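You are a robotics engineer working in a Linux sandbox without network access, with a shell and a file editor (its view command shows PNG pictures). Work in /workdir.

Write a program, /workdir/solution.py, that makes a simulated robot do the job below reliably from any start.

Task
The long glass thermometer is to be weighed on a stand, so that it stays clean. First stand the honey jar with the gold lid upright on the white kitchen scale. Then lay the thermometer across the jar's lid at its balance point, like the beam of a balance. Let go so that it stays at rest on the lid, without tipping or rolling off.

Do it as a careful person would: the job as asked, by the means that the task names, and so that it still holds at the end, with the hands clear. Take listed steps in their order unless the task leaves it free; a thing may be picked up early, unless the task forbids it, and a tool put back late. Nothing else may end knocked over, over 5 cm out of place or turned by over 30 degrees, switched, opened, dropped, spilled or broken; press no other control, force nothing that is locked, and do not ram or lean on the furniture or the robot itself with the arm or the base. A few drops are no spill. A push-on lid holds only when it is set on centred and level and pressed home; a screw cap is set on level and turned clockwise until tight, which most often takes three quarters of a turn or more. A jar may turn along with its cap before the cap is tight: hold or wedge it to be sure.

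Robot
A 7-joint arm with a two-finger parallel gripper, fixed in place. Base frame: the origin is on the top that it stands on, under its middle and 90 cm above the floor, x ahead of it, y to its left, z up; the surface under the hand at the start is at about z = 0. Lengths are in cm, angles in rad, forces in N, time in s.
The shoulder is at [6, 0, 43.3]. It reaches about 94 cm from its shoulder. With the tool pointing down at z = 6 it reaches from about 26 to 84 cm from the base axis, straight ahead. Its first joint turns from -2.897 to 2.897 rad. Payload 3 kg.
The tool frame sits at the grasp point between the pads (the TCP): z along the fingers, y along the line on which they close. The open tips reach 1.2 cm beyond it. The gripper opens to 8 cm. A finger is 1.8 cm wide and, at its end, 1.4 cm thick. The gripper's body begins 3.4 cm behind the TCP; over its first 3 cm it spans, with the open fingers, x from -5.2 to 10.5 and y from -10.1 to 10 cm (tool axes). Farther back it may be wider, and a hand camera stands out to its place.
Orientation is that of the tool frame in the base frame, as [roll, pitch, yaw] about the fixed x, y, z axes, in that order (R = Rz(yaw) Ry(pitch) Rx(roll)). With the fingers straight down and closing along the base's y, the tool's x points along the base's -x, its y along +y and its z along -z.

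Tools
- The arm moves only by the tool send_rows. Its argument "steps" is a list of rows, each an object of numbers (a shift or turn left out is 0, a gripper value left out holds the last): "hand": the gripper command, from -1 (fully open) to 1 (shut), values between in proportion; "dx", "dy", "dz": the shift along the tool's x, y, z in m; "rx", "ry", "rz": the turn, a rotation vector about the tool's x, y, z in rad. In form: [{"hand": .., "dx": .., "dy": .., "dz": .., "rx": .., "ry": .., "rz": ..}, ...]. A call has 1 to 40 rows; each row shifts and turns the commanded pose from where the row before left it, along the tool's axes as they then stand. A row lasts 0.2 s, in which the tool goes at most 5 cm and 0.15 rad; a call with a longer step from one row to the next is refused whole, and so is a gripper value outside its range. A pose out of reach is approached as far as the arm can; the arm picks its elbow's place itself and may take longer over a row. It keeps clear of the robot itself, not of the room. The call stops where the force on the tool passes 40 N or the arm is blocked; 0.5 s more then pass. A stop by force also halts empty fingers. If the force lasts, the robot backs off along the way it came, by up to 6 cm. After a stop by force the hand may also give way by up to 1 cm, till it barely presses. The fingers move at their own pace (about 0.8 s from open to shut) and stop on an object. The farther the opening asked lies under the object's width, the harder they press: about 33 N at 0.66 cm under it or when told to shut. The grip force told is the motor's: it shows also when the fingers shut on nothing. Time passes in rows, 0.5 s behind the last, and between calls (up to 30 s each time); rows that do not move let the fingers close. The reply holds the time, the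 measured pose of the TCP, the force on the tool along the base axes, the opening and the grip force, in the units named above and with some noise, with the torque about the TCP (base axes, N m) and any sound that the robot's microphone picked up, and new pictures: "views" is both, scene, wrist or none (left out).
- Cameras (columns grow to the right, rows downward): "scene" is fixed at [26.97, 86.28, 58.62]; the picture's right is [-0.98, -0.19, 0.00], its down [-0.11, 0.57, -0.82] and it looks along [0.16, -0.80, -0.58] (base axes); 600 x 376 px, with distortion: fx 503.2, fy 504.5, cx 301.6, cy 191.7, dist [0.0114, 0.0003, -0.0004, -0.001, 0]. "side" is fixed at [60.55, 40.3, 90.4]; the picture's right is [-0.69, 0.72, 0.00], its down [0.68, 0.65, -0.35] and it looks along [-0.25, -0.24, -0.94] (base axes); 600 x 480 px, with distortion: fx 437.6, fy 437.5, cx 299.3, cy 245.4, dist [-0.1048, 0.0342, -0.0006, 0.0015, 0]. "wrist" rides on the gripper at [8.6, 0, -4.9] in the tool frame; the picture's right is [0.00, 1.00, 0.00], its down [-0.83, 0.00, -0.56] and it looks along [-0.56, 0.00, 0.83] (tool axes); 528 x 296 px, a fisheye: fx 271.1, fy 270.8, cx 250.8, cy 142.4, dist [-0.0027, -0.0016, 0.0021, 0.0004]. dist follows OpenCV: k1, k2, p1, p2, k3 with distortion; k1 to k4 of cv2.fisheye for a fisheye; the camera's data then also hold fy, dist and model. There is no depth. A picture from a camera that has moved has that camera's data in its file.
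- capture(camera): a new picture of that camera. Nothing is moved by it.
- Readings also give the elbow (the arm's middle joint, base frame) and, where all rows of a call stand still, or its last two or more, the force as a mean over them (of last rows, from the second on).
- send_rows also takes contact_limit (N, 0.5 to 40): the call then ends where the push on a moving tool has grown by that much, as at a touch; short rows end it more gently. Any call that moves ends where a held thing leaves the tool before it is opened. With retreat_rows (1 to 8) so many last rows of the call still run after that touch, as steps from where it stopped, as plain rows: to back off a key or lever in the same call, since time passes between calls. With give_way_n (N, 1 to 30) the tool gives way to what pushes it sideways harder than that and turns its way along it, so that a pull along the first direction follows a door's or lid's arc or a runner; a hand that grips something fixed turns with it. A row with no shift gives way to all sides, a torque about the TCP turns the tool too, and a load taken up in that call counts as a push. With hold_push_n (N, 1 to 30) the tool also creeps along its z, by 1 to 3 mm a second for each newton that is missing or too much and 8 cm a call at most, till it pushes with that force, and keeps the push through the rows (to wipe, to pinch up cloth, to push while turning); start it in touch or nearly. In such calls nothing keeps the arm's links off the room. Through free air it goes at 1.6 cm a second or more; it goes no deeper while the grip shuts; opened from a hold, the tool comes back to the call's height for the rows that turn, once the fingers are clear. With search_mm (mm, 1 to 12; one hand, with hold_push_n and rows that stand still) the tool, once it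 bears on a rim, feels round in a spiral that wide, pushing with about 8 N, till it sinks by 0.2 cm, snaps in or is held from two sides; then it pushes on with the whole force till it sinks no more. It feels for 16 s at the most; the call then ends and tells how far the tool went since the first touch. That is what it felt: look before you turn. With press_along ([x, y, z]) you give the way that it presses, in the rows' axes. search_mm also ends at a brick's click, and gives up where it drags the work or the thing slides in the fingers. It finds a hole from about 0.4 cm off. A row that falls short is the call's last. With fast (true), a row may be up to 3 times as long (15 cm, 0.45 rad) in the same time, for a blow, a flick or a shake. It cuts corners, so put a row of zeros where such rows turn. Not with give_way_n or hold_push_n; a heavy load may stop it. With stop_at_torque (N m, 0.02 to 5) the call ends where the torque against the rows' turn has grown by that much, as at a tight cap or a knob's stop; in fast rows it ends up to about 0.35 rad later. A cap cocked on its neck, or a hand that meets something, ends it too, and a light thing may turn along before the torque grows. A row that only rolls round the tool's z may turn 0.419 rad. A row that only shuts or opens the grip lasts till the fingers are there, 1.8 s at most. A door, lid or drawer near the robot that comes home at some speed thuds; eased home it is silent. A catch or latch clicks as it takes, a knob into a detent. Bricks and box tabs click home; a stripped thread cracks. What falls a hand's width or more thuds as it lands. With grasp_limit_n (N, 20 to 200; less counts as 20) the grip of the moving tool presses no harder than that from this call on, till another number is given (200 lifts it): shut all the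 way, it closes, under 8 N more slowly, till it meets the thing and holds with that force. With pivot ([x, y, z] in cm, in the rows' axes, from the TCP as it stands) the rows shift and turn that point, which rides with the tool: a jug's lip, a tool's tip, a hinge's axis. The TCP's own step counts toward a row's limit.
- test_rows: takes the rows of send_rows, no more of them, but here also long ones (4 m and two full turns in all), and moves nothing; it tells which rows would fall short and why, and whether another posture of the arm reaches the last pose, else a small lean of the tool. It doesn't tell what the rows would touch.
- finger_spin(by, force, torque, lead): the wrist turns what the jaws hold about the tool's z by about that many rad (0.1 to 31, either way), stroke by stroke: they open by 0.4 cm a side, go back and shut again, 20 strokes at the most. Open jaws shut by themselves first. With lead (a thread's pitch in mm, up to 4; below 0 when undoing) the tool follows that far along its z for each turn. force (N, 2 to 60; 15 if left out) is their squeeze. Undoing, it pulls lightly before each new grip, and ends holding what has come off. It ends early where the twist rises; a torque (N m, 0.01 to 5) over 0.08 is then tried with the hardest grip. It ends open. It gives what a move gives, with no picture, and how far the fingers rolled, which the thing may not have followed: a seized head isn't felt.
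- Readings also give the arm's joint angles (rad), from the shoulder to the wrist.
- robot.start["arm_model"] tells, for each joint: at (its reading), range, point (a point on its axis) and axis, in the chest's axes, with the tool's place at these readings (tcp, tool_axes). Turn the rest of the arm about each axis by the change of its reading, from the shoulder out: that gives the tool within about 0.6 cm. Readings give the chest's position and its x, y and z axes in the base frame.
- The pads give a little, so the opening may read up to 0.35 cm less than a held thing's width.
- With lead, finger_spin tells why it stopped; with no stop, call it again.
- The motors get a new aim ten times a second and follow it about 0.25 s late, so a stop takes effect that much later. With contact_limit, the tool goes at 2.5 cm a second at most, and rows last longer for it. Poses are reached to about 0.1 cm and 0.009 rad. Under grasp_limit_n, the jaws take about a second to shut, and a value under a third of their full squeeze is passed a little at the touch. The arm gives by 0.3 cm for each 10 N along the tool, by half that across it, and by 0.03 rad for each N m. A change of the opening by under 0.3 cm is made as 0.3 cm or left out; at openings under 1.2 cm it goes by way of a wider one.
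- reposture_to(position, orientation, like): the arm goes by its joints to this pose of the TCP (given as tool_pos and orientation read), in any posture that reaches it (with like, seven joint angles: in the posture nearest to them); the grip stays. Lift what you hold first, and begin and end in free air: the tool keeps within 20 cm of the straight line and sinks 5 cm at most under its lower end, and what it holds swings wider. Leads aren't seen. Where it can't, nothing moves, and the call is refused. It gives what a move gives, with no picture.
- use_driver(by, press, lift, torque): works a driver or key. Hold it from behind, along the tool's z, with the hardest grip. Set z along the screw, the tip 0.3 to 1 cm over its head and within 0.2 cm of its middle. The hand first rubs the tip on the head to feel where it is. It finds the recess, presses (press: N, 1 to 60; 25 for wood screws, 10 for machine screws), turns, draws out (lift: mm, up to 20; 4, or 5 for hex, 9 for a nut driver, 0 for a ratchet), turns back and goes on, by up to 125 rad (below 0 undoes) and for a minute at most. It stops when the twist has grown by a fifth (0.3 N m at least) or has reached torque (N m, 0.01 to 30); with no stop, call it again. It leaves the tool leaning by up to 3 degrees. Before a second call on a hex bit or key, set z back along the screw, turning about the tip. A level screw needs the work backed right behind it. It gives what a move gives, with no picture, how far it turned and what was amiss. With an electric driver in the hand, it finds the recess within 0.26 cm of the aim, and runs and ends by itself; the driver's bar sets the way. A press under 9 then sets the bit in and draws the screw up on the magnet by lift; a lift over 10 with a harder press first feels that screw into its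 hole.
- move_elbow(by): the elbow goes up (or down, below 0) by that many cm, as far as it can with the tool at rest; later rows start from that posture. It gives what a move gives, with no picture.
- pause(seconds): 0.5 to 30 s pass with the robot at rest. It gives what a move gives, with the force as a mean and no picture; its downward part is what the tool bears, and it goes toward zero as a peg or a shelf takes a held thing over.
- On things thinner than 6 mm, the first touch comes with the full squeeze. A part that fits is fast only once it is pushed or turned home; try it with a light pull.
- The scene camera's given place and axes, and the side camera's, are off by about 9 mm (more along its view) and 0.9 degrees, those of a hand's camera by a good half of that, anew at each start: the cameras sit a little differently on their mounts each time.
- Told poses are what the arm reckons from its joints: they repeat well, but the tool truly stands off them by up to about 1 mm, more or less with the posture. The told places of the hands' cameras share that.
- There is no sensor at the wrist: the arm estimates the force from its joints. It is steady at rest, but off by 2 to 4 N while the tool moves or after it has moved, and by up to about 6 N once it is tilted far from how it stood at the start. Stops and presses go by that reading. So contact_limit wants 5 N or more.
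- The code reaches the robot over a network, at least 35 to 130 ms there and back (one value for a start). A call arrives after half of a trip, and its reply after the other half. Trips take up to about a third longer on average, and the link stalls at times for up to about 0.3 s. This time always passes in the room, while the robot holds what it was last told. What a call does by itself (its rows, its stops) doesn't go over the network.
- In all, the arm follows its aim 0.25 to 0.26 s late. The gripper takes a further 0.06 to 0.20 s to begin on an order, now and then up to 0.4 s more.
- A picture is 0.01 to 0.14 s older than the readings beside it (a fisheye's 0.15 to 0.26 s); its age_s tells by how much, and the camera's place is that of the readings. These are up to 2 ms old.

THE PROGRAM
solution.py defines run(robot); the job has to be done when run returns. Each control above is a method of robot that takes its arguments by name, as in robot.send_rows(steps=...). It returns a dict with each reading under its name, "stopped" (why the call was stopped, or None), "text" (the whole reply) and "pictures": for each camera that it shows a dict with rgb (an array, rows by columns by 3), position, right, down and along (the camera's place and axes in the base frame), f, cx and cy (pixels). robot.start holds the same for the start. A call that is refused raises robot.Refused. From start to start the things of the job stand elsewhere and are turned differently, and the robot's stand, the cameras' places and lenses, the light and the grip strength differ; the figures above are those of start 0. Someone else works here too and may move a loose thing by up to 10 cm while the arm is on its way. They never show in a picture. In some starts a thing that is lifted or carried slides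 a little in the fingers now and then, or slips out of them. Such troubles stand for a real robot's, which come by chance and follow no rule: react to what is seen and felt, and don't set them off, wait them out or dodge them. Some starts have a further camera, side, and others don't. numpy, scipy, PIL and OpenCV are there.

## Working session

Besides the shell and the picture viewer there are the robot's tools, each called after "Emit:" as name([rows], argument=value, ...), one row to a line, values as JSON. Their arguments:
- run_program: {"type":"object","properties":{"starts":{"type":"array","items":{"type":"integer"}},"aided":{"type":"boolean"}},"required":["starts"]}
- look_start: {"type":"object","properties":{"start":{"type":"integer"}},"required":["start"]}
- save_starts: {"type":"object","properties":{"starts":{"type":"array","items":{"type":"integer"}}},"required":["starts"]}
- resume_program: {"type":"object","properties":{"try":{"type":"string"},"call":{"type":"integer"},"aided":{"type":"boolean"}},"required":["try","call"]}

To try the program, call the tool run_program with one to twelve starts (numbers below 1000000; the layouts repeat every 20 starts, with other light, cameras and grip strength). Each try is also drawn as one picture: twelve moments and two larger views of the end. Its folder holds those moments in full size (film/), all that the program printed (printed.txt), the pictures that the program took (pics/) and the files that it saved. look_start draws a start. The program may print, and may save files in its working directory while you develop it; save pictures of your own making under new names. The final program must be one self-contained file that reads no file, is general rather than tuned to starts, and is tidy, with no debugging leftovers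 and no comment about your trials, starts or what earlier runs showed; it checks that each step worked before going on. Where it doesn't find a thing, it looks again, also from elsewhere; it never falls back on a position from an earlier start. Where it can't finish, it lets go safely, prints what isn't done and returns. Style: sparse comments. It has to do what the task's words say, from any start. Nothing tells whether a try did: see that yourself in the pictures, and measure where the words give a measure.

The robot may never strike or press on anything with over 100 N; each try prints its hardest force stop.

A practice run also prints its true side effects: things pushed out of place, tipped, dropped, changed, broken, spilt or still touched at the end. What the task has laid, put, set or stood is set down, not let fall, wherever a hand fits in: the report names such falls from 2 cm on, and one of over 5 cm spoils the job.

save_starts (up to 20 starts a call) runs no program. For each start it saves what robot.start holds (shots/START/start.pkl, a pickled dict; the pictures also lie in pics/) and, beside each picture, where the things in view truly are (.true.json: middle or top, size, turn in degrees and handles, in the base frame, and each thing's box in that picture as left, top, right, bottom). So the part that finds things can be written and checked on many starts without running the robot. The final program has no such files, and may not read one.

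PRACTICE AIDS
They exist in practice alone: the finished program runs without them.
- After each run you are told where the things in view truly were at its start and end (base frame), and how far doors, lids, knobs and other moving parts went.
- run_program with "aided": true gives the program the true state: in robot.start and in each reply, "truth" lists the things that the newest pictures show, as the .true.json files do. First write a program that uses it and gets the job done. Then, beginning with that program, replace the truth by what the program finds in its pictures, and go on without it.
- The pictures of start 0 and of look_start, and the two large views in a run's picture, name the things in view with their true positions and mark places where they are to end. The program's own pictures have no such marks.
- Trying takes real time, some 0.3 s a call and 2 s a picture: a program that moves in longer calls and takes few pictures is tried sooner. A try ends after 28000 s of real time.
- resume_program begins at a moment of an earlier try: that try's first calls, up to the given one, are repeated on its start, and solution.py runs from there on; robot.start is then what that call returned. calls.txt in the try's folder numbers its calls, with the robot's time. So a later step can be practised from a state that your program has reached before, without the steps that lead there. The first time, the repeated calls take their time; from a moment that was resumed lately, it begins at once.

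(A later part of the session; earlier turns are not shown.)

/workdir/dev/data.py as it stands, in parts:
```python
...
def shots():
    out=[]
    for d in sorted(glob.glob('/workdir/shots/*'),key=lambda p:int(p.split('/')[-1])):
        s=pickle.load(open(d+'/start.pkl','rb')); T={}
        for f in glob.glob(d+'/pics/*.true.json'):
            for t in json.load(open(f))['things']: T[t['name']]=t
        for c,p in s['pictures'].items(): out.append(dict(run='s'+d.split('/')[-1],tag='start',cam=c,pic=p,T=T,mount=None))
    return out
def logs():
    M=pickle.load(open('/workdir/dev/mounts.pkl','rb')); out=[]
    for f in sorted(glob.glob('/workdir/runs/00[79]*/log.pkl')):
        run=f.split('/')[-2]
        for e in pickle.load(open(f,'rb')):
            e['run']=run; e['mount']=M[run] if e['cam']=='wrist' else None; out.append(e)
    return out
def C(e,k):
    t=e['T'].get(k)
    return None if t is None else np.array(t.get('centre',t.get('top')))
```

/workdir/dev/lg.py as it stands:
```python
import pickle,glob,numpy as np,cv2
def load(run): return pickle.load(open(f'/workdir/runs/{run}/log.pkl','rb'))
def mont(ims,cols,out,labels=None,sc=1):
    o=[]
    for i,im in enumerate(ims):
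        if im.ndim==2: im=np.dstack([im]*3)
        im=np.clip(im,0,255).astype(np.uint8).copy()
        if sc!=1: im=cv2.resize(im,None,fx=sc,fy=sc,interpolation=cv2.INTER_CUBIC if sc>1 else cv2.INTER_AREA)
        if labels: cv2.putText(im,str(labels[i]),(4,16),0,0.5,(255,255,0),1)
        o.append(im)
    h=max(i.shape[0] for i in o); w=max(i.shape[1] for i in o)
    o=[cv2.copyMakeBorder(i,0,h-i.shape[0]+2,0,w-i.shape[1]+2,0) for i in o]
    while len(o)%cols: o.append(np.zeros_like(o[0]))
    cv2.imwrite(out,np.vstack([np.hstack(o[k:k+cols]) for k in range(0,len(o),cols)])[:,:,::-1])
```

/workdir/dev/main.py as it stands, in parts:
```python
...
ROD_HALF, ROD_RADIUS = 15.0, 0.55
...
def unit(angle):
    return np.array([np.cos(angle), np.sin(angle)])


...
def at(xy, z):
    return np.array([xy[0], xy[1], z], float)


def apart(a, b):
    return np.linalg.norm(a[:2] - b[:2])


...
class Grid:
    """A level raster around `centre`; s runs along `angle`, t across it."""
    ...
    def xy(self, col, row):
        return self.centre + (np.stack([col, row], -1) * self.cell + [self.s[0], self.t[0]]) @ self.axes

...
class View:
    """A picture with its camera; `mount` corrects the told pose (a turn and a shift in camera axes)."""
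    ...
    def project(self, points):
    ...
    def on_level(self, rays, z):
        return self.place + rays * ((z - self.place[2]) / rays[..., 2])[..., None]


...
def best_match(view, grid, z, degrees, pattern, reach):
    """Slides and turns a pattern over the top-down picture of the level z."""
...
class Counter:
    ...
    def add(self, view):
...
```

```bash
cd /workdir && sed -n 1,110p runs/011_start8/trace.txt | cut -c1-210
```

```text
   0.0 find_scale([62.58, 13.17, 0.0] 45) -> None
   0.0 find_scale([35.56, 19.69, 0.0] 45) -> <0.84 30.96,24.50 135d z1.80>
   0.0 spot(.) -> <0.84 30.96,24.50 135d z1.80>
   0.0 find_lid([62.58, 13.17, 0.0] 45) -> <0.80 48.39,43.18 0d z11.12>
   0.0 spot(.) -> <0.80 48.39,43.18 0d z11.12>
   0.0 find_rod([62.58, 13.17, 0.0] 45) -> <0.50 61.70,22.31 228d z0.55>
   0.0 spot(.) -> <0.50 61.70,22.31 228d z0.55>
   7.1 set_gap(8) -> None p[10.23, 47.73, 27.18] F[0.1, 0.0, 0.0] gap 8.01 q[1.5, 0.1, -0.0, 2.5, 0.0, 0.6, 1.5] 
   9.8 swing([42.15, 26.89, 32.0] 0.57) -> True p[42.17, 26.88, 31.96] F[0.3, 0.0, -0.8] gap 8.01 q[0.7, -0.1, -0.0, 2.5, -0.0, 0.7, 0.1] 
  13.5 swing([42.15, 26.89, 32.0] 1.97) -> True p[42.14, 26.92, 31.96] F[-0.5, 0.1, -0.9] gap 8.01 q[0.6, -0.1, 0.0, 2.5, -0.0, 0.7, -1.3] 
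  17.2 swing([42.15, 26.89, 32.0] 3.37) -> True p[42.12, 26.92, 31.99] F[-0.5, 0.5, -1.0] gap 8.01 q[0.7, -0.1, -0.1, 2.5, -0.0, 0.7, -2.7] 
  18.2 find_scale([30.96, 24.5] 14) -> None
  18.2 find_scale([30.96, 24.5] 14) -> <0.58 31.95,24.64 135d z1.80>
  18.2 find_scale([30.96, 24.5] 14) -> <0.84 32.02,24.71 136d z1.80>
  18.2 display_side(<0.84 32.02,24.71 136d z1.80>) -> 0.00
  18.2 display_side(<0.84 32.02,24.71 136d z1.80>) -> 0.11
  18.2 display_side(<0.84 32.02,24.71 136d z1.80>) -> 0.05
  23.2 swing([48.39, 43.18, 23.0] 0.73) -> True p[48.4, 43.23, 22.98] F[-0.2, 1.1, -0.5] gap 8.01 q[0.8, 0.4, -0.0, 2.0, 0.0, 0.7, 0.1] 
  24.2 find_lid([48.39, 43.18] 14) -> <0.99 48.60,41.38 0d z10.06>
  26.2 move([48.6, 41.38, 13.0]) -> True p[48.59, 41.37, 13.01] F[-0.1, -0.3, -0.2] gap 8.01 q[0.8, 0.6, -0.0, 2.0, 0.0, 0.5, 0.0] 
  27.2 find_lid([48.6, 41.38] 12 10.00) -> <1.00 48.55,41.38 0d z10.06>
  29.3 move([48.55, 41.38, 9.0]) -> True p[48.61, 41.41, 9.03] F[-0.9, 0.4, 0.5] gap 8.01 q[0.8, 0.7, -0.0, 2.0, 0.0, 0.4, 0.0] 
  30.3 find_lid([48.55, 41.38] 12 10.00) -> <0.70 48.59,41.42 0d z9.96>
  32.2 set_gap(0) -> None p[48.62, 41.38, 9.02] F[-0.5, 0.2, 0.4] gap 5.93 q[0.8, 0.7, -0.0, 2.0, 0.0, 0.4, 0.0] 
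  32.2 grip_jar() -> True
  33.2 move([48.55, 41.38, 10.2]) -> True p[48.51, 41.3, 10.12] F[0.1, 0.5, -6.4] gap 5.93 q[0.8, 0.7, -0.0, 2.0, 0.0, 0.4, 0.0] 
  34.1 find_lid([48.55, 41.38, 10.2] 2 11.20) -> <0.70 48.54,41.40 0d z11.14>
  34.1 holds_jar(.) -> True
  35.8 move([48.55, 41.38, 13.2]) -> False p[48.59, 41.39, 13.21] F[0.9, 0.1, -2.4] gap 2.83 q[0.8, 0.6, -0.0, 2.0, 0.0, 0.5, 0.0] stopped in row 6: the held thing left the tool; the commanded pose is 
  35.8 carry_jar() -> False
  38.2 move([48.59, 41.39, 8.4] 0.30) -> False p[48.59, 41.41, 11.17] F[-0.1, -0.7, 0.8] gap 0.0 q[0.8, 0.7, -0.0, 2.0, 0.0, 0.5, 0.0] stopped in row 9: the force on the tool changed by as much as was aske
  39.2 move([48.59, 41.39, 8.4] 0.30) -> False p[48.59, 41.41, 11.17] F[0.2, -0.7, 0.8] gap 0.0 q[0.8, 0.7, -0.0, 2.0, 0.0, 0.5, 0.0] stopped in row 2: the force on the tool changed by as much as was aske
  39.2 touch_down(8.40) -> True p[48.59, 41.41, 11.17] F[0.2, -0.7, 0.8] gap 0.0 q[0.8, 0.7, -0.0, 2.0, 0.0, 0.5, 0.0] stopped in row 2: the force on the tool changed by as much as was aske
  41.0 set_gap(1.60) -> None p[48.59, 41.41, 11.17] F[0.2, -0.4, 0.0] gap 1.61 q[0.8, 0.7, -0.0, 2.0, 0.0, 0.5, 0.0] 
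  42.8 set_gap(4) -> None p[48.59, 41.41, 11.18] F[0.4, -0.5, 0.0] gap 3.98 q[0.8, 0.7, -0.0, 2.0, 0.0, 0.5, 0.0] 
  44.1 move([48.59, 41.41, 15.17] 1) -> True p[48.56, 41.4, 15.16] F[0.8, -1.2, -1.2] gap 4.0 q[0.8, 0.6, -0.0, 2.0, 0.0, 0.5, 0.0] 
  44.1 put_back() -> None
  45.3 move([48.59, 41.41, 22.0] 3.00) -> True p[48.55, 41.34, 21.99] F[0.8, -0.6, -1.8] gap 4.0 q[0.8, 0.4, -0.0, 2.1, 0.0, 0.6, 0.0] 
  48.8 swing([38.68, 16.59, 27.0] 2.26) -> True p[38.66, 16.56, 26.98] F[0.0, 0.3, 0.2] gap 4.0 q[-0.1, -0.3, 0.7, 2.8, 0.3, 0.6, -2.0] 
  49.8 find_scale([32.02, 24.71] 14) -> <0.89 31.88,24.71 135d z1.80>
  49.8 locate(. . <0.84 32.02,24.71 136d z1.80>) -> <0.89 31.88,24.71 135d z1.80>
  51.6 set_gap(8) -> None p[38.67, 16.59, 26.98] F[0.0, 0.4, 0.1] gap 8.01 q[-0.1, -0.3, 0.7, 2.8, 0.3, 0.6, -2.0] 
  55.2 swing([40.6, 34.61, 27.0] 0.71) -> True p[40.61, 34.6, 26.98] F[0.4, -1.3, 0.1] gap 8.01 q[0.7, 0.1, 0.0, 2.4, -0.0, 0.6, 0.1] 
  56.2 find_lid([48.59, 41.42] 14) -> <0.99 48.34,41.27 0d z10.43>
  56.2 locate(. . <0.70 48.59,41.42 0d z9.96>) -> <0.99 48.34,41.27 0d z10.43>
  56.2 stand_jar() -> False
  57.9 swing([48.34, 41.27, 23.0] 0.71) -> True p[48.35, 41.26, 23.0] F[-0.5, -0.8, 0.3] gap 8.01 q[0.8, 0.4, -0.0, 2.1, 0.0, 0.7, 0.1] 
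  58.8 find_lid([48.34, 41.27] 14) -> <0.99 48.50,41.36 0d z10.11>
  60.9 move([48.5, 41.36, 13.0]) -> True p[48.49, 41.31, 12.97] F[-0.3, -0.3, 0.5] gap 8.01 q[0.8, 0.6, -0.0, 2.0, 0.0, 0.5, 0.1] 
  61.9 find_lid([48.5, 41.36] 12 10.00) -> <1.00 48.50,41.39 0d z10.06>
  64.0 move([48.5, 41.39, 9.0]) -> True p[48.53, 41.34, 8.98] F[0.9, -0.1, 1.0] gap 8.01 q[0.8, 0.7, -0.0, 2.0, 0.0, 0.4, 0.1] 
  65.0 find_lid([48.5, 41.39] 12 10.00) -> <0.70 48.51,41.42 0d z10.01>
  66.9 set_gap(0) -> None p[48.52, 41.34, 8.98] F[1.0, -0.1, 1.1] gap 5.93 q[0.8, 0.7, -0.0, 2.0, 0.0, 0.4, 0.1] 
  66.9 grip_jar() -> True
  67.9 move([48.5, 41.39, 10.2]) -> True p[48.46, 41.32, 10.13] F[0.9, 0.6, -5.8] gap 5.93 q[0.8, 0.7, -0.0, 2.0, 0.0, 0.4, 0.1] 
  68.9 find_lid([48.5, 41.39, 10.2] 2 11.20) -> <0.70 48.52,41.42 0d z11.17>
  68.9 holds_jar(.) -> True
  70.6 move([48.5, 41.39, 13.2]) -> True p[48.46, 41.34, 13.16] F[-0.8, -0.1, -6.7] gap 5.93 q[0.8, 0.6, -0.0, 2.0, 0.0, 0.5, 0.1] 
  71.6 find_lid([48.5, 41.39, 13.2] 2 14.20) -> <0.70 48.53,41.45 0d z14.16>
  71.6 holds_jar(.) -> True
  75.7 move([33.15, 23.44, 13.2]) -> False p[33.14, 23.41, 13.23] F[-0.5, 0.2, -0.2] gap 1.95 q[0.7, 0.3, -0.0, 2.8, -0.0, 0.1, 0.0] stopped in row 16: the held thing left the tool; the commanded pose is
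  75.7 carry_jar() -> False
  77.0 move([33.14, 23.41, 16.5] 1) -> True p[33.09, 23.38, 16.53] F[0.3, 1.0, -0.9] gap 0.0 q[0.7, 0.1, -0.0, 2.8, -0.0, 0.2, 0.0] 
  80.8 move([48.5, 41.39, 16.5]) -> True p[48.48, 41.42, 16.61] F[0.0, -0.3, -0.2] gap 0.0 q[0.8, 0.6, 0.0, 2.0, -0.0, 0.5, 0.1] 
  86.8 move([48.5, 41.39, 8.4] 0.30) -> True p[48.51, 41.44, 8.51] F[-0.3, -0.5, 0.4] gap 0.0 q[0.8, 0.7, 0.0, 2.0, -0.0, 0.4, 0.1] 
  86.8 touch_down(8.40) -> False p[48.51, 41.44, 8.51] F[-0.3, -0.5, 0.4] gap 0.0 q[0.8, 0.7, 0.0, 2.0, -0.0, 0.4, 0.1] 
  88.8 set_gap(1.60) -> None p[48.5, 41.44, 8.5] F[-0.2, -0.3, 0.5] gap 1.61 q[0.8, 0.7, 0.0, 2.0, -0.0, 0.4, 0.1] 
  90.5 set_gap(4) -> None p[48.5, 41.44, 8.5] F[-0.3, -0.5, 0.3] gap 4.0 q[0.8, 0.7, 0.0, 2.0, -0.0, 0.4, 0.1] 
  91.9 move([48.5, 41.39, 12.4] 1) -> True p[48.51, 41.45, 12.53] F[0.4, -0.6, -1.5] gap 4.0 q[0.8, 0.6, 0.0, 2.0, -0.0, 0.5, 0.1] 
  91.9 put_back() -> None
  93.2 move([48.5, 41.39, 22.0] 3.00) -> True p[48.42, 41.34, 22.11] F[0.9, 0.0, -0.2] gap 4.0 q[0.7, 0.4, 0.0, 2.1, -0.0, 0.6, 0.1] 
  96.7 swing([40.03, 18.09, 27.0] 2.46) -> True p[40.04, 18.14, 26.98] F[0.4, 0.7, -0.5] gap 4.0 q[0.7, -0.2, -0.2, 2.8, -0.1, 0.6, -1.9] 
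  97.6 find_scale([31.88, 24.71] 14) -> <0.86 31.81,24.78 135d z1.80>
  97.6 locate(. . <0.89 31.88,24.71 135d z1.80>) -> <0.86 31.81,24.78 135d z1.80>
  99.7 set_gap(8) -> None p[40.04, 18.15, 26.98] F[0.5, 0.7, -0.2] gap 8.01 q[0.7, -0.2, -0.2, 2.8, -0.1, 0.6, -1.9] 
 103.1 swing([40.52, 34.6, 27.0] 0.71) -> True p[40.51, 34.62, 26.94] F[-1.0, -0.7, 0.2] gap 8.01 q[0.7, 0.1, 0.1, 2.4, -0.0, 0.6, 0.1] 
 104.0 find_lid([48.51, 41.42] 14) -> None
 104.0 find_lid([62.58, 13.17, 0.0] 45) -> None
 104.0 find_lid([35.56, 19.69, 0.0] 45) -> None
 104.0 spot(.) -> None
 107.0 swing([51.97, 31.5, 27.0] 1.91) -> True p[51.95, 31.45, 27.01] F[0.2, -0.6, -0.4] gap 8.01 q[0.6, 0.3, 0.0, 2.2, -0.0, 0.7, -1.3] 
 107.9 find_lid([48.51, 41.42] 35) -> <0.90 33.81,23.85 0d z12.30>
 107.9 locate(. . <0.70 48.51,41.42 0d z10.01>) -> <0.90 33.81,23.85 0d z12.30>
 107.9 stand_jar() -> False
 110.7 swing([33.81, 23.85, 23.0] 0.61) -> True p[33.79, 23.85, 23.05] F[1.1, -0.2, -1.3] gap 8.01 q[0.7, -0.1, 0.1, 2.8, 0.0, 0.4, 0.1] 
 111.7 find_lid([33.81, 23.85] 14) -> <0.91 33.56,24.00 0d z11.67>
 111.7 find_lid([33.81, 23.85] 13 11.80) -> <0.91 33.55,23.99 0d z11.67>
 111.7 find_scale([31.81, 24.78] 13) -> <0.53 31.81,24.78 135d z1.80>
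 111.7 jar_on_pan(.) -> True
 111.7 stand_jar() -> True
 112.9 set_gap(8) -> None p[33.8, 23.85, 23.04] F[0.9, -0.1, -1.4] gap 8.01 q[0.7, -0.1, 0.1, 2.8, 0.0, 0.4, 0.1] 
 114.6 swing([54.62, 14.56, 27.0] 0.83) -> True p[54.57, 14.5, 26.94] F[-0.9, 0.2, -0.5] gap 8.01 q[0.3, 0.1, -0.0, 2.4, 0.0, 0.6, -0.5] 
 115.6 find_rod([61.7, 22.31] 14) -> <0.78 61.16,21.23 227d z0.55>
 115.6 locate(. . <0.50 61.70,22.31 228d z0.55> 0.83) -> <0.78 61.16,21.23 227d z0.55>
 121.8 swing([61.74, 17.65, 27.0] 2.38 -0.35) -> True p[61.8, 17.62, 27.0] F[0.5, -0.6, -0.9] gap 8.01 q[0.7, 0.3, -0.3, 2.2, -0.4, 0.6, -1.7] 
 122.8 look_down([59.67, 19.61] arr) -> True
 126.5 swing([63.18, 17.46, 27.0] 2.59 -0.35) -> True p[63.16, 17.46, 26.96] F[-1.9, -0.9, -1.2] gap 8.01 q[0.7, 0.3, -0.3, 2.2, -0.4, 0.5, -1.9] 
 127.5 look_down([59.67, 19.61] arr) -> True
 127.5 look_down([59.67, 19.61] arr) -> False
 127.5 find_room(arr arr) -> [59.67, 19.61] False
 127.5 find_room(arr arr) -> [58.65, 18.51] True
 134.5 set_gap(3) -> None p[63.14, 17.44, 26.94] F[-1.9, -1.3, -1.4] gap 2.96 q[0.7, 0.3, -0.3, 2.2, -0.4, 0.5, -1.9] 
 137.2 swing([58.65, 18.51, 27.0] 0.82) -> True p[58.66, 18.56, 27.02] F[0.8, 0.0, -1.5] gap 2.96 q[0.4, 0.3, -0.0, 2.2, 0.0, 0.7, -0.5] 
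 145.1 move([58.65, 18.51, 8.5] 1.50) -> True p[58.66, 18.47, 8.54] F[-0.4, 0.2, -0.1] gap 2.96 q[0.3, 0.7, 0.0, 2.1, 0.0, 0.3, -0.5] 
 148.7 move([58.65, 18.51, 1.3] 0.50) -> True p[58.68, 18.52, 1.28] F[1.0, 0.0, -0.6] gap 2.96 q[0.3, 0.9, 0.0, 2.0, 0.0, 0.3, -0.5] 
 150.5 set_gap(0) -> None p[58.69, 18.53, 1.33] F[1.0, -0.2, -0.3] gap 0.99 q[0.3, 0.9, 0.0, 2.0, 0.0, 0.3, -0.5] 
 150.5 grip_rod([58.65, 18.51] 0.82 0.00) -> True
 153.8 move([58.65, 18.51, 1.6]) -> True p[58.69, 18.51, 1.64] F[0.9, -0.7, -1.1] gap 0.99 q[0.3, 0.9, 0.0, 2.0, 0.0, 0.3, -0.5] 
 155.5 move([57.15, 21.11, 1.6]) -> True p[57.14, 21.11, 1.65] F[1.0, -2.1, -0.1] gap 0.99 q[0.4, 0.9, 0.0, 2.0, 0.0, 0.2, -0.4] 
 156.7 move([57.15, 21.11, 1.3]) -> False p[57.2, 21.14, 1.64] F[0.4, -1.8, 0.7] gap 0.99 q[0.4, 0.9, 0.0, 2.0, 0.0, 0.2, -0.4] stopped in row 2: the force on the tool changed by as much as was aske
```

View /workdir/runs/011_start8/film.png

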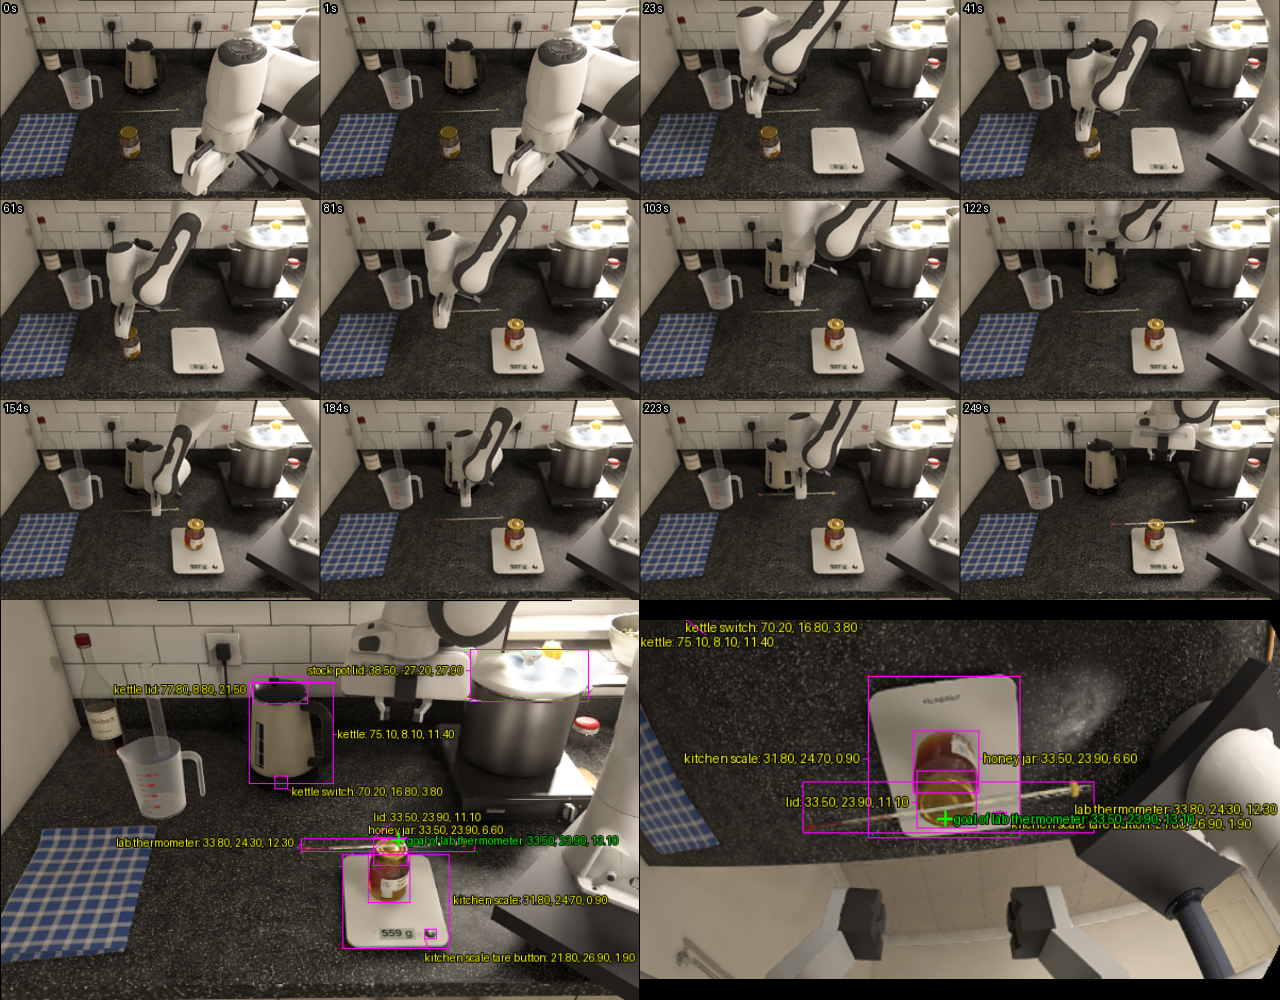

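```bash
cd /workdir && cat dev/data.py dev/st.py dev/brief.sh; ls shots | wc -l; ls shots | tr '\n' ' '; ls runs/011_start8/pics | head -8; ls runs/011_start8/pics | wc -l; nproc
```

```text
import pickle,glob,json,numpy as np
def shots():
    out=[]
    for d in sorted(glob.glob('/workdir/shots/*'),key=lambda p:int(p.split('/')[-1])):
        s=pickle.load(open(d+'/start.pkl','rb')); T={}
        for f in glob.glob(d+'/pics/*.true.json'):
            for t in json.load(open(f))['things']: T[t['name']]=t
        for c,p in s['pictures'].items(): out.append(dict(run='s'+d.split('/')[-1],tag='start',cam=c,pic=p,T=T,mount=None))
    return out
def logs():
    M=pickle.load(open('/workdir/dev/mounts.pkl','rb')); out=[]
    for f in sorted(glob.glob('/workdir/runs/00[79]*/log.pkl')):
        run=f.split('/')[-2]
        for e in pickle.load(open(f,'rb')):
            e['run']=run; e['mount']=M[run] if e['cam']=='wrist' else None; out.append(e)
    return out
def C(e,k):
    t=e['T'].get(k)
    return None if t is None else np.array(t.get('centre',t.get('top')))
from main import *
from lg import mont
import pickle,sys
def state(run,n=None):
    d=pickle.load(open(f'/workdir/runs/{run}/state.pkl','rb'))
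    c=Counter(d['centre']); c.mount=d['mount']
    for v in d['views'][:n]:
        w=View.__new__(View); w.__dict__.update(v); w.rgb=w.rgb.astype(np.float32); c.views.append(w)
    return c,Find(*d['scale']),Find(*d['lid'])
def draw(c,scale,lid,rod,which=(-1,),shift=(0,0)):
    A=Grid((62,17),22,22,0.1); P=A.points(0.)
    taken,doubt=c.obstacles(scale,lid.xy); B=c.bare_masks()
    px=lambda p:tuple(((np.array(p[:2])-A.xy(0,0))/0.1).astype(int))
    out=[]
    for k in which:
        rgb,_=c.views[k].sample(P); rgb=rgb*1.6; rgb[...,1]+=50*c.grid.lookup(B[k],P,False); rgb=np.clip(rgb,0,255).astype(np.uint8)
        cv2.circle(rgb,px(c.views[k].place),4,(255,255,0),-1); out.append(rgb)
    im=np.dstack([doubt(P)*160,taken(P)*120,0*P[...,0]]).astype(np.uint8)
    r=np.array(rod[:2]); u=unit(np.radians(rod[2])); g=r+0.7*u; sh=np.array(shift)
    cv2.line(im,px(r-15*u),px(r+15*u),(255,255,255),2)
    cv2.polylines(im,[np.array([px(g+a*u+b*across(u)) for a,b in((3.3,10.2),(3.3,-10.2),(-3.3,-10.2),(-3.3,10.2))])],True,(255,255,255),1)
    cv2.circle(im,px((78.1,9)+sh),90,(0,200,255),1); cv2.line(im,px((70,7)+sh),px((64.5,5.4)+sh),(0,200,255),3); cv2.circle(im,px((70.2,16.9)+sh),10,(0,200,255),1)
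    return out+[im]
if __name__=='__main__':
    ims=draw(*state('010_start9',7),(60,18.7,-130),(5,6))+draw(*state('010_start15',7),(57.8,20.4,-135),(5,6))
    mont(ims,3,'a.png')
for d in $(ls -d runs/*|tail -$1); do echo "## $d"; cat $d/printed.txt | grep -v 'stopped in row.*force on the tool' | cut -c1-200; done
20
0 1 10 11 12 13 14 15 16 17 18 19 2 3 4 5 6 7 8 9 000_scene.json
000_scene.png
000_side.json
000_side.png
000_wrist.json
000_wrist.png
001_scene.json
001_scene.png
78
2
```

```bash
cd /workdir/dev && cat > t13.py <<'EOF'
from main import *
from data import *
import sys
def erase(v,pts,th):
    px,seen=v.project(pts); m=np.zeros(v.rgb.shape[:2],np.uint8)
    for p in px[np.isfinite(px).all(1)&(abs(px)<2000).all(1)]: cv2.circle(m,tuple(int(a) for a in p),th,255,-1)
    v.rgb=cv2.inpaint(v.rgb.astype(np.uint8),m,3,cv2.INPAINT_TELEA).astype(np.float32)
E=shots(); L=logs()
print(len(E),len(L), E[0]['T']['lab thermometer'])
rng=np.random.default_rng(0)
sel=[e for e in E if e['cam']!='wrist'][::2]+[e for e in L if e['cam']=='wrist' and e['pic']['position'][2]>25][::6]
for e in sel:
    t=e['T'].get('lab thermometer')
    if t is None: continue
    v=View(e['pic']) if e['mount'] is None else View(e['pic'],e['mount'])
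    c=C(e,'lab thermometer'); a=np.radians(t['turn'][2] if isinstance(t.get('turn'),list) else t.get('turn',t.get('yaw',0)))
    near=v.on_level(v.axes[:,2],0.); reach=35 if v.fisheye else 45
    def sc():
        rough=best_match(v,Grid(near,reach+17,reach+17,0.22),ROD_RADIUS,np.arange(0,360,2),rod_pattern,reach)
        return best_match(v,Grid(rough.xy,18,3,0.05,rough.angle),ROD_RADIUS,np.arange(-1.6,1.7,0.2),rod_pattern,1)
    r0=sc()
    erase(v,c+np.outer(np.arange(-17,17,.2),at(unit(a),0)),12)
    r=sc()
    print(e['run'],e['tag'],e['cam'],'true %.2f err %.1f | absent %.2f'%(r0.score,apart(r0.xy,c),r.score),r.xy.round(0),round(np.degrees(r.angle)),flush=True)
EOF
timeout 560 python3 t13.py
```

```text
60 429 {'name': 'lab thermometer', 'centre': [56.8, 23.6, 0.6], 'size': [30.0, 1.1, 1.1], 'yaw': -145.0, 'tilt': 0, 'foot_top_z': [0.0, 1.1], 'box': [110, 217, 279, 264]}
s0 start scene true 0.64 err 1.0 | absent 0.25 [73. 36.] 330
s1 start scene true 0.68 err 1.4 | absent 0.24 [78. 33.] 215
s2 start scene true 0.75 err 2.1 | absent 0.26 [76. 63.] 138
s3 start scene true 0.56 err 2.2 | absent 0.25 [84. 24.] 132
s4 start scene true 0.67 err 0.6 | absent 0.19 [49. 39.] 232
s5 start scene true 0.67 err 0.8 | absent 0.24 [58. 29.] 279
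s6 start scene true 0.63 err 0.5 | absent 0.21 [ 66. -29.] 122
s7 start scene true 0.52 err 0.9 | absent 0.27 [95.  8.] 137
s8 start scene true 0.49 err 1.3 | absent 0.26 [92. 26.] 149
s9 start scene true 0.64 err 2.7 | absent 0.27 [74. 28.] 221
s10 start scene true 0.68 err 0.4 | absent 0.19 [71.  6.] 244
s11 start scene true 0.67 err 1.6 | absent 0.23 [74. 25.] 221
s12 start scene true 0.51 err 3.6 | absent 0.22 [76. 34.] 219
s13 start scene true 0.55 err 0.3 | absent 0.38 [101.   7.] 153
s14 start scene true 0.60 err 0.8 | absent 0.23 [78. 31.] 214
s15 start scene true 0.64 err 0.9 | absent 0.20 [65. 60.] 319
s16 start scene true 0.67 err 1.6 | absent 0.19 [60. 57.] 100
s17 start scene true 0.69 err 1.6 | absent 0.17 [39. 34.] 218
s18 start scene true 0.66 err 1.1 | absent 0.31 [93. 11.] 332
s19 start scene true 0.60 err 0.4 | absent 0.30 [76. 50.] 139
007_start12 start wrist true 0.14 err 26.8 | absent 0.14 [43. 37.] 208
007_start12 placed wrist true 0.41 err 0.4 | absent 0.27 [26. 20.] 200
007_start4 survey wrist true 0.50 err 0.2 | absent 0.26 [62. 63.] 70
007_start4 jar23 wrist true 0.37 err 0.3 | absent 0.33 [81. 51.] 140
007_start4 rod18 wrist true 0.75 err 0.1 | absent 0.25 [51. 46.] 231
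007_start4 rod18 wrist true 0.73 err 0.1 | absent 0.24 [50. 46.] 228
007_start4 rod18 wrist true 0.74 err 0.1 | absent 0.19 [51. 48.] 231
007_start5 scale wrist true 0.68 err 0.3 | absent 0.21 [53. 44.] 217
007_start5 rod26 wrist true 0.76 err 0.2 | absent 0.17 [47. 54.] 133
007_start6 survey wrist true 0.72 err 0.2 | absent 0.23 [42. 37.] 352
007_start6 up30 wrist true 0.56 err 12.9 | absent 0.30 [29. 32.] 108
007_start7 scale wrist true 0.63 err 0.2 | absent 0.15 [63. 46.] 215
007_start8 start wrist true 0.16 err 13.2 | absent 0.15 [18. 23.] 50
007_start8 jar23 wrist true 0.47 err 0.2 | absent 0.24 [66. 60.] 318
007_start8 end wrist true 0.51 err 12.3 | absent 0.27 [25. 18.] 202
009_start13 placed wrist true 0.55 err 0.1 | absent 0.26 [24. 17.] 201
009_start17 survey wrist true 0.33 err 0.2 | absent 0.21 [66. 57.] 44
009_start17 end wrist true 0.44 err 2.4 | absent 0.22 [41. 32.] 63
009_start19 placed wrist true 0.48 err 0.2 | absent 0.28 [23. 20.] 186
009_start4 start wrist true 0.59 err 0.1 | absent 0.24 [69. 57.] 34
009_start4 rod26 wrist true 0.78 err 0.1 | absent 0.19 [36. 15.] 280
009_start5 survey wrist true 0.22 err 0.1 | absent 0.15 [31. -2.] 78
009_start5 rodagain wrist true 0.33 err 0.2 | absent 0.20 [82. 59.] 227
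009_start9 survey wrist true 0.30 err 0.2 | absent 0.21 [65. 34.] 325
009_start9 end wrist true 0.47 err 6.0 | absent 0.24 [42. 30.] 53
```

```bash
cd /workdir && for r in runs/01[01]_*; do echo "## $r"; grep -E 'find_rod|find_scale|jar_on_pan' $r/trace.txt | cut -c1-90 | sed 's/find_//' | awk '{$1=$1};1' | tr '\n' ';' ; echo; done
```

```text
## runs/010_start15
0.0 scale([39.38, 48.0, 0.0] 45) -> <0.86 30.64,24.06 136d z1.80>;0.0 rod([39.38, 48.0, 0.0] 45) -> <0.65 56.98,20.23 225d z0.55>;17.6 scale([30.64, 24.06] 14) -> None;17.6 scale([30.64, 24.06] 14) -> <0.57 32.02,24.80 135d z1.80>;17.6 scale([30.64, 24.06] 14) -> <0.84 32.02,24.80 135d z1.80>;42.1 scale([32.02, 24.8] 13) -> <0.54 31.88,24.80 135d z1.80>;46.9 scale([31.88, 24.8] 13) -> <0.53 31.81,24.73 134d z1.80>;52.5 scale([31.81, 24.73] 13) -> <0.56 31.88,24.81 135d z1.80>;52.5 jar_on_pan(.) -> True;58.0 rod([56.98, 20.23] 14) -> <0.78 57.86,20.34 225d z0.55>;87.0 rod([57.86, 20.34] 12) -> <0.62 57.91,20.38 225d z0.55>;101.3 rod([57.86, 20.34] 14) -> <0.70 64.00,18.48 224d z0.55>;132.0 rod([64.0, 18.48] 12) -> <0.47 64.13,18.67 224d z0.55>;156.9 rod([60.0, 18.48] 14) -> <0.76 60.04,18.52 225d z0.55>;175.3 rod([60.04, 18.52] 12) -> <0.47 60.12,18.69 225d z0.55>;190.8 scale([31.88, 24.81] 13) -> <0.53 31.88,24.81 135d z1.80>;190.8 jar_on_pan(.) -> True;207.8 scale([31.88, 24.81] 13) -> <0.87 31.95,24.73 135d z1.80>;207.8 jar_on_pan(.) -> True;207.8 rod([33.25, 23.5] 5 11.80) -> <0.56 33.99,23.76 224d z12.35>;213.2 rod([33.25, 23.5] 5 11.80) -> <0.55 33.99,23.76 224d z12.35>;
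## runs/010_start9
0.0 scale([39.05, 8.26, 0.0] 45) -> <0.65 31.34,22.20 136d z1.80>;0.0 rod([39.05, 8.26, 0.0] 45) -> <0.65 59.84,16.09 230d z0.55>;16.9 scale([31.34, 22.2] 14) -> None;16.9 scale([31.34, 22.2] 14) -> <0.69 32.16,24.71 135d z1.80>;16.9 scale([31.34, 22.2] 14) -> <0.77 32.08,24.78 135d z1.80>;40.5 scale([32.08, 24.78] 13) -> <0.54 31.91,24.95 136d z1.80>;45.1 scale([31.91, 24.95] 13) -> <0.52 31.91,24.95 136d z1.80>;50.4 scale([31.91, 24.95] 13) -> <0.55 31.80,24.85 135d z1.80>;50.4 jar_on_pan(.) -> True;54.7 rod([59.84, 16.09] 14) -> <0.72 59.91,18.75 229d z0.55>;78.8 rod([59.91, 18.75] 12) -> <0.51 59.91,18.75 230d z0.55>;92.6 rod([59.91, 18.75] 14) -> <0.72 59.88,18.71 230d z0.55>;109.0 rod([59.88, 18.71] 12) -> <0.50 59.91,18.75 230d z0.55>;131.7 rod([57.76, 20.83] 14) -> <0.75 57.72,20.79 229d z0.55>;146.5 rod([57.72, 20.79] 12) -> <0.50 57.68,20.82 230d z0.55>;160.7 scale([31.8, 24.85] 13) -> <0.52 31.73,24.78 135d z1.80>;160.7 jar_on_pan(.) -> True;177.1 scale([31.73, 24.78] 13) -> <0.84 31.87,24.78 135d z1.80>;177.1 jar_on_pan(.) -> True;177.1 rod([33.22, 23.71] 5 11.80) -> <0.53 33.88,23.97 229d z12.35>;182.6 rod([33.22, 23.71] 5 11.80) -> <0.53 33.88,23.97 229d z12.35>;
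## runs/011_start1
0.0 scale([45.14, 7.92, 0.0] 45) -> <0.92 32.48,25.32 136d z1.80>;0.0 rod([45.14, 7.92, 0.0] 45) -> <0.67 55.16,16.83 24d z0.55>;18.4 scale([32.48, 25.32] 14) -> None;18.4 scale([32.48, 25.32] 14) -> <0.63 31.67,24.65 136d z1.80>;18.4 scale([32.48, 25.32] 14) -> <0.81 31.74,24.58 135d z1.80>;42.3 scale([31.74, 24.58] 13) -> <0.50 31.77,24.76 135d z1.80>;47.1 scale([31.77, 24.76] 13) -> <0.52 31.84,24.83 136d z1.80>;52.7 scale([31.84, 24.83] 13) -> <0.55 31.81,24.65 135d z1.80>;52.7 jar_on_pan(.) -> True;56.9 rod([55.16, 16.83] 14) -> <0.76 54.36,15.81 23d z0.55>;82.8 rod([54.36, 15.81] 12) -> <0.43 55.19,16.23 23d z0.55>;97.5 scale([31.81, 24.65] 13) -> <0.52 31.81,24.65 135d z1.80>;97.5 jar_on_pan(.) -> True;116.2 scale([31.81, 24.65] 13) -> <0.86 31.81,24.65 135d z1.80>;116.2 jar_on_pan(.) -> True;116.2 rod([32.89, 23.42] 5 11.80) -> <0.61 32.44,22.79 24d z12.35>;121.9 rod([32.89, 23.42] 5 11.80) -> <0.61 32.49,22.81 24d z12.35>;
## runs/011_start15
0.0 scale([39.38, 48.0, 0.0] 45) -> <0.86 30.64,24.06 136d z1.80>;0.0 rod([39.38, 48.0, 0.0] 45) -> <0.65 56.98,20.23 225d z0.55>;17.9 scale([30.64, 24.06] 14) -> None;17.9 scale([30.64, 24.06] 14) -> <0.57 32.02,24.80 135d z1.80>;17.9 scale([30.64, 24.06] 14) -> <0.83 32.02,24.80 135d z1.80>;42.2 scale([32.02, 24.8] 13) -> <0.54 31.74,24.73 134d z1.80>;47.0 scale([31.74, 24.73] 13) -> <0.52 31.81,24.80 134d z1.80>;52.4 scale([31.81, 24.8] 13) -> <0.56 31.88,24.87 135d z1.80>;52.4 jar_on_pan(.) -> True;57.8 rod([56.98, 20.23] 14) -> <0.76 57.90,20.30 225d z0.55>;79.3 rod([57.9, 20.3] 12) -> <0.45 57.97,20.47 225d z0.55>;94.5 scale([31.88, 24.87] 13) -> <0.55 31.88,24.73 135d z1.80>;94.5 jar_on_pan(.) -> True;111.5 scale([31.88, 24.73] 13) -> <0.87 31.88,24.73 135d z1.80>;111.5 jar_on_pan(.) -> True;111.5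 rod([33.25, 23.58] 5 11.80) -> <0.52 33.74,23.91 224d z12.35>;117.3 rod([33.25, 23.58] 5 11.80) -> <0.52 33.78,23.95 224d z12.35>;
## runs/011_start6
0.0 scale([48.32, 5.15, 0.0] 45) -> <0.76 32.23,24.70 136d z1.80>;0.0 rod([48.32, 5.15, 0.0] 45) -> <0.62 53.03,27.56 144d z0.55>;17.5 scale([32.23, 24.7] 14) -> None;17.5 scale([32.23, 24.7] 14) -> <0.54 31.24,24.70 136d z1.80>;17.5 scale([32.23, 24.7] 14) -> <0.64 31.59,24.34 136d z1.80>;41.6 scale([31.59, 24.34] 13) -> <0.49 31.63,24.52 134d z1.80>;46.5 scale([31.63, 24.52] 13) -> <0.51 31.81,24.70 135d z1.80>;51.9 scale([31.81, 24.7] 13) -> <0.57 31.81,24.70 135d z1.80>;51.9 jar_on_pan(.) -> True;56.8 rod([53.03, 27.56] 14) -> <0.77 52.55,27.22 143d z0.55>;71.4 rod([52.55, 27.22] 12) -> <0.49 52.56,27.31 143d z0.55>;85.5 scale([31.81, 24.7] 13) -> <0.38 31.95,24.56 134d z1.80>;85.5 jar_on_pan(.) -> True;105.0 scale([31.95, 24.56] 13) -> <0.88 31.80,24.70 135d z1.80>;105.0 jar_on_pan(.) -> True;105.0 rod([32.96, 23.02] 5 11.80) -> <0.59 33.33,22.51 143d z12.35>;110.8 rod([32.96, 23.02] 5 11.80) -> <0.59 33.33,22.51 143d z12.35>;
## runs/011_start8
0.0 scale([62.58, 13.17, 0.0] 45) -> None;0.0 scale([35.56, 19.69, 0.0] 45) -> <0.84 30.96,24.50 135d z1.80>;0.0 rod([62.58, 13.17, 0.0] 45) -> <0.50 61.70,22.31 228d z0.55>;18.2 scale([30.96, 24.5] 14) -> None;18.2 scale([30.96, 24.5] 14) -> <0.58 31.95,24.64 135d z1.80>;18.2 scale([30.96, 24.5] 14) -> <0.84 32.02,24.71 136d z1.80>;49.8 scale([32.02, 24.71] 14) -> <0.89 31.88,24.71 135d z1.80>;97.6 scale([31.88, 24.71] 14) -> <0.86 31.81,24.78 135d z1.80>;111.7 scale([31.81, 24.78] 13) -> <0.53 31.81,24.78 135d z1.80>;111.7 jar_on_pan(.) -> True;115.6 rod([61.7, 22.31] 14) -> <0.78 61.16,21.23 227d z0.55>;167.1 rod([59.66, 23.83] 14) -> <0.72 59.63,23.79 227d z0.55>;184.8 rod([59.63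, 23.79] 12) -> <0.32 54.99,28.35 228d z0.55>;194.2 rod([59.63, 23.79] 14) -> <0.58 51.46,24.33 228d z0.55>;211.9 rod([51.46, 24.33] 12) -> <0.48 51.35,24.27 227d z0.55>;226.5 scale([31.81, 24.78] 13) -> <0.52 31.88,24.85 135d z1.80>;226.5 jar_on_pan(.) -> True;243.4 scale([31.88, 24.85] 13) -> <0.87 31.88,24.71 135d z1.80>;243.4 jar_on_pan(.) -> True;243.4 rod([33.41, 24.04] 5 11.80) -> <0.56 33.66,24.07 227d z12.35>;248.9 rod([33.41, 24.04] 5 11.80) -> <0.56 33.69,24.11 227d z12.35>;
```

```bash
cd /workdir/dev && cat > t14.py <<'EOF'
from data import *
seen=set()
for e in shots():
    if e['run'] in seen: continue
    seen.add(e['run']); T=e['T']
    if e['run']=='s0':
        for k,t in T.items(): print(k,t.get('centre',t.get('top')),t.get('size'))
    j=C(e,'honey jar'); r=T['lab thermometer']
    ds=sorted((round(float(np.linalg.norm(C(e,k)[:2]-j[:2])),1),k) for k in T if C(e,k) is not None and k not in('honey jar','lid','lab thermometer') and 'scale' not in k)
    print(e['run'],'jar',j[:2],'rod',r['centre'][:2],r['yaw'],'scale',C(e,'kitchen scale')[:2],T['kitchen scale']['yaw'],ds[:1])
EOF
python3 t14.py
```

```text
honey jar [56.0, 43.6, 4.8] [7.0, 7.0, 9.6]
kitchen scale pan [33.1, 23.5, 1.8] [14.6, 14.0]
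lab thermometer [56.8, 23.6, 0.6] [30.0, 1.1, 1.1]
lid [56.0, 43.6, 9.3] [6.0, 5.9, 1.4]
kitchen scale [31.8, 24.8, 0.9] [17.0, 22.0, 1.8]
kettle switch [70.2, 16.9, 3.8] None
kettle lid [77.8, 8.8, 21.5] None
kitchen scale tare button [21.8, 26.9, 1.9] None
kettle [75.1, 8.2, 11.4] [21.9, 15.6, 19.6]
kettle base [78.1, 9.0, 1.2] [17.9, 17.9, 2.3]
measuring jug [85.9, 36.5, 7.3] [17.3, 12.0, 14.5]
s0 jar [56.  43.6] rod [56.8, 23.6] -145.0 scale [31.8 24.8] -135.0 [(30.2, 'kettle switch')]
s1 jar [51.7 38.3] rod [54.3, 15.8] 23.0 scale [31.8 24.8] -135.0 [(28.3, 'kettle switch')]
s2 jar [53.7 37.8] rod [58.5, 23.1] 69.0 scale [31.8 24.8] -135.0 []
s3 jar [61.9 45.2] rod [57.6, 19.3] -116.0 scale [31.8 24.8] -135.0 [(29.5, 'kettle switch')]
s4 jar [56.  50.9] rod [55.1, 22.6] -135.0 scale [31.8 24.8] -135.0 []
s5 jar [57.2 43.1] rod [56.4, 25.3] 29.0 scale [31.8 24.7] -135.0 []
s6 jar [54.4 38.3] rod [52.6, 27.3] 143.0 scale [31.8 24.8] -135.0 []Traceback (most recent call last):
  File "/workdir/dev/t14.py", line 10, in <module>
    print(e['run'],'jar',j[:2],'rod',r['centre'][:2],r['yaw'],'scale',C(e,'kitchen scale')[:2],T['kitchen scale']['yaw'],ds[:1])
                                                                      ~~~~~~~~~~~~~~~~~~~~^^^^
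TypeError: 'NoneType' object is not subscriptable
```

```bash
cd /workdir/dev && cat > t14.py <<'EOF'
from data import *
seen=set()
for e in shots():
    if e['run'] in seen: continue
    seen.add(e['run']); T=e['T']
    g=lambda k:(None if k not in T else C(e,k)[:2].tolist())
    print(e['run'],'jar',g('honey jar'),'rod',g('lab thermometer'),T['lab thermometer']['yaw'],'scale',g('kitchen scale'),'jug',g('measuring jug'),'kettle',g('kettle base'),sorted(set(T)-{'honey jar','lab thermometer','kitchen scale','measuring jug','kettle base','lid','kitchen scale pan','kettle switch','kettle lid','kitchen scale tare button','kettle'}))
EOF
python3 t14.py | cut -c1-220
```

```text
s0 jar [56.0, 43.6] rod [56.8, 23.6] -145.0 scale [31.8, 24.8] jug [85.9, 36.5] kettle [78.1, 9.0] []
s1 jar [51.7, 38.3] rod [54.3, 15.8] 23.0 scale [31.8, 24.8] jug None kettle [78.1, 9.0] ['induction plate', 'induction plate plug', 'stock pot', 'stock pot lid']
s2 jar [53.7, 37.8] rod [58.5, 23.1] 69.0 scale [31.8, 24.8] jug None kettle None []
s3 jar [61.9, 45.2] rod [57.6, 19.3] -116.0 scale [31.8, 24.8] jug None kettle None []
s4 jar [56.0, 50.9] rod [55.1, 22.6] -135.0 scale [31.8, 24.8] jug None kettle None []
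s5 jar [57.2, 43.1] rod [56.4, 25.3] 29.0 scale [31.8, 24.7] jug None kettle None []
s6 jar [54.4, 38.3] rod [52.6, 27.3] 143.0 scale [31.8, 24.8] jug None kettle None []
s7 jar [65.3, 47.7] rod [56.6, 22.4] 37.0 scale None jug None kettle None ['induction plate', 'induction plate cord', 'induction plate heat dial', 'induction plate plug', 'stock pot', 'stock pot lid']
s8 jar [48.6, 41.4] rod [61.1, 21.2] -133.0 scale [31.8, 24.7] jug None kettle None []
s9 jar [54.9, 40.2] rod [60.0, 18.7] -130.0 scale None jug None kettle [78.1, 9.0] ['induction plate', 'induction plate cord', 'induction plate heat dial', 'induction plate plug', 'stock pot', 'stock pot lid']
s10 jar [55.3, 45.3] rod [58.7, 19.0] -152.0 scale [31.8, 24.8] jug None kettle None []
s11 jar [57.9, 51.1] rod [59.1, 23.5] -128.0 scale [31.8, 24.8] jug None kettle [78.1, 9.0] ['induction plate', 'induction plate cord', 'induction plate heat dial', 'induction plate plug', 'stock pot', 'stock pot lid']
s12 jar [52.5, 47.2] rod [63.1, 19.9] -133.0 scale None jug None kettle None []
s13 jar [55.6, 47.1] rod [55.7, 17.8] -116.0 scale [31.8, 24.8] jug None kettle None []
s14 jar [54.2, 39.9] rod [56.4, 16.8] 56.0 scale [31.8, 24.8] jug None kettle [78.1, 9.0] ['induction plate', 'induction plate cord', 'induction plate heat dial', 'induction plate plug', 'stock pot', 'stock pot lid']
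s15 jar [50.1, 45.0] rod [57.8, 20.4] -135.0 scale None jug None kettle None []
s16 jar [59.5, 44.8] rod [57.6, 19.6] 51.0 scale [35.3, 28.3] jug None kettle [81.6, 12.5] ['induction plate', 'stock pot', 'stock pot lid']
s17 jar [50.9, 42.7] rod [56.7, 20.6] -104.0 scale [31.8, 24.7] jug None kettle None []
s18 jar [57.3, 43.5] rod [58.3, 25.0] -127.0 scale [31.8, 24.8] jug None kettle [78.1, 9.0] ['induction plate', 'induction plate cord', 'induction plate plug', 'stock pot', 'stock pot lid']
s19 jar [61.1, 44.1] rod [61.4, 19.1] -128.0 scale [31.8, 24.8] jug None kettle None ['stock pot', 'stock pot lid']
```

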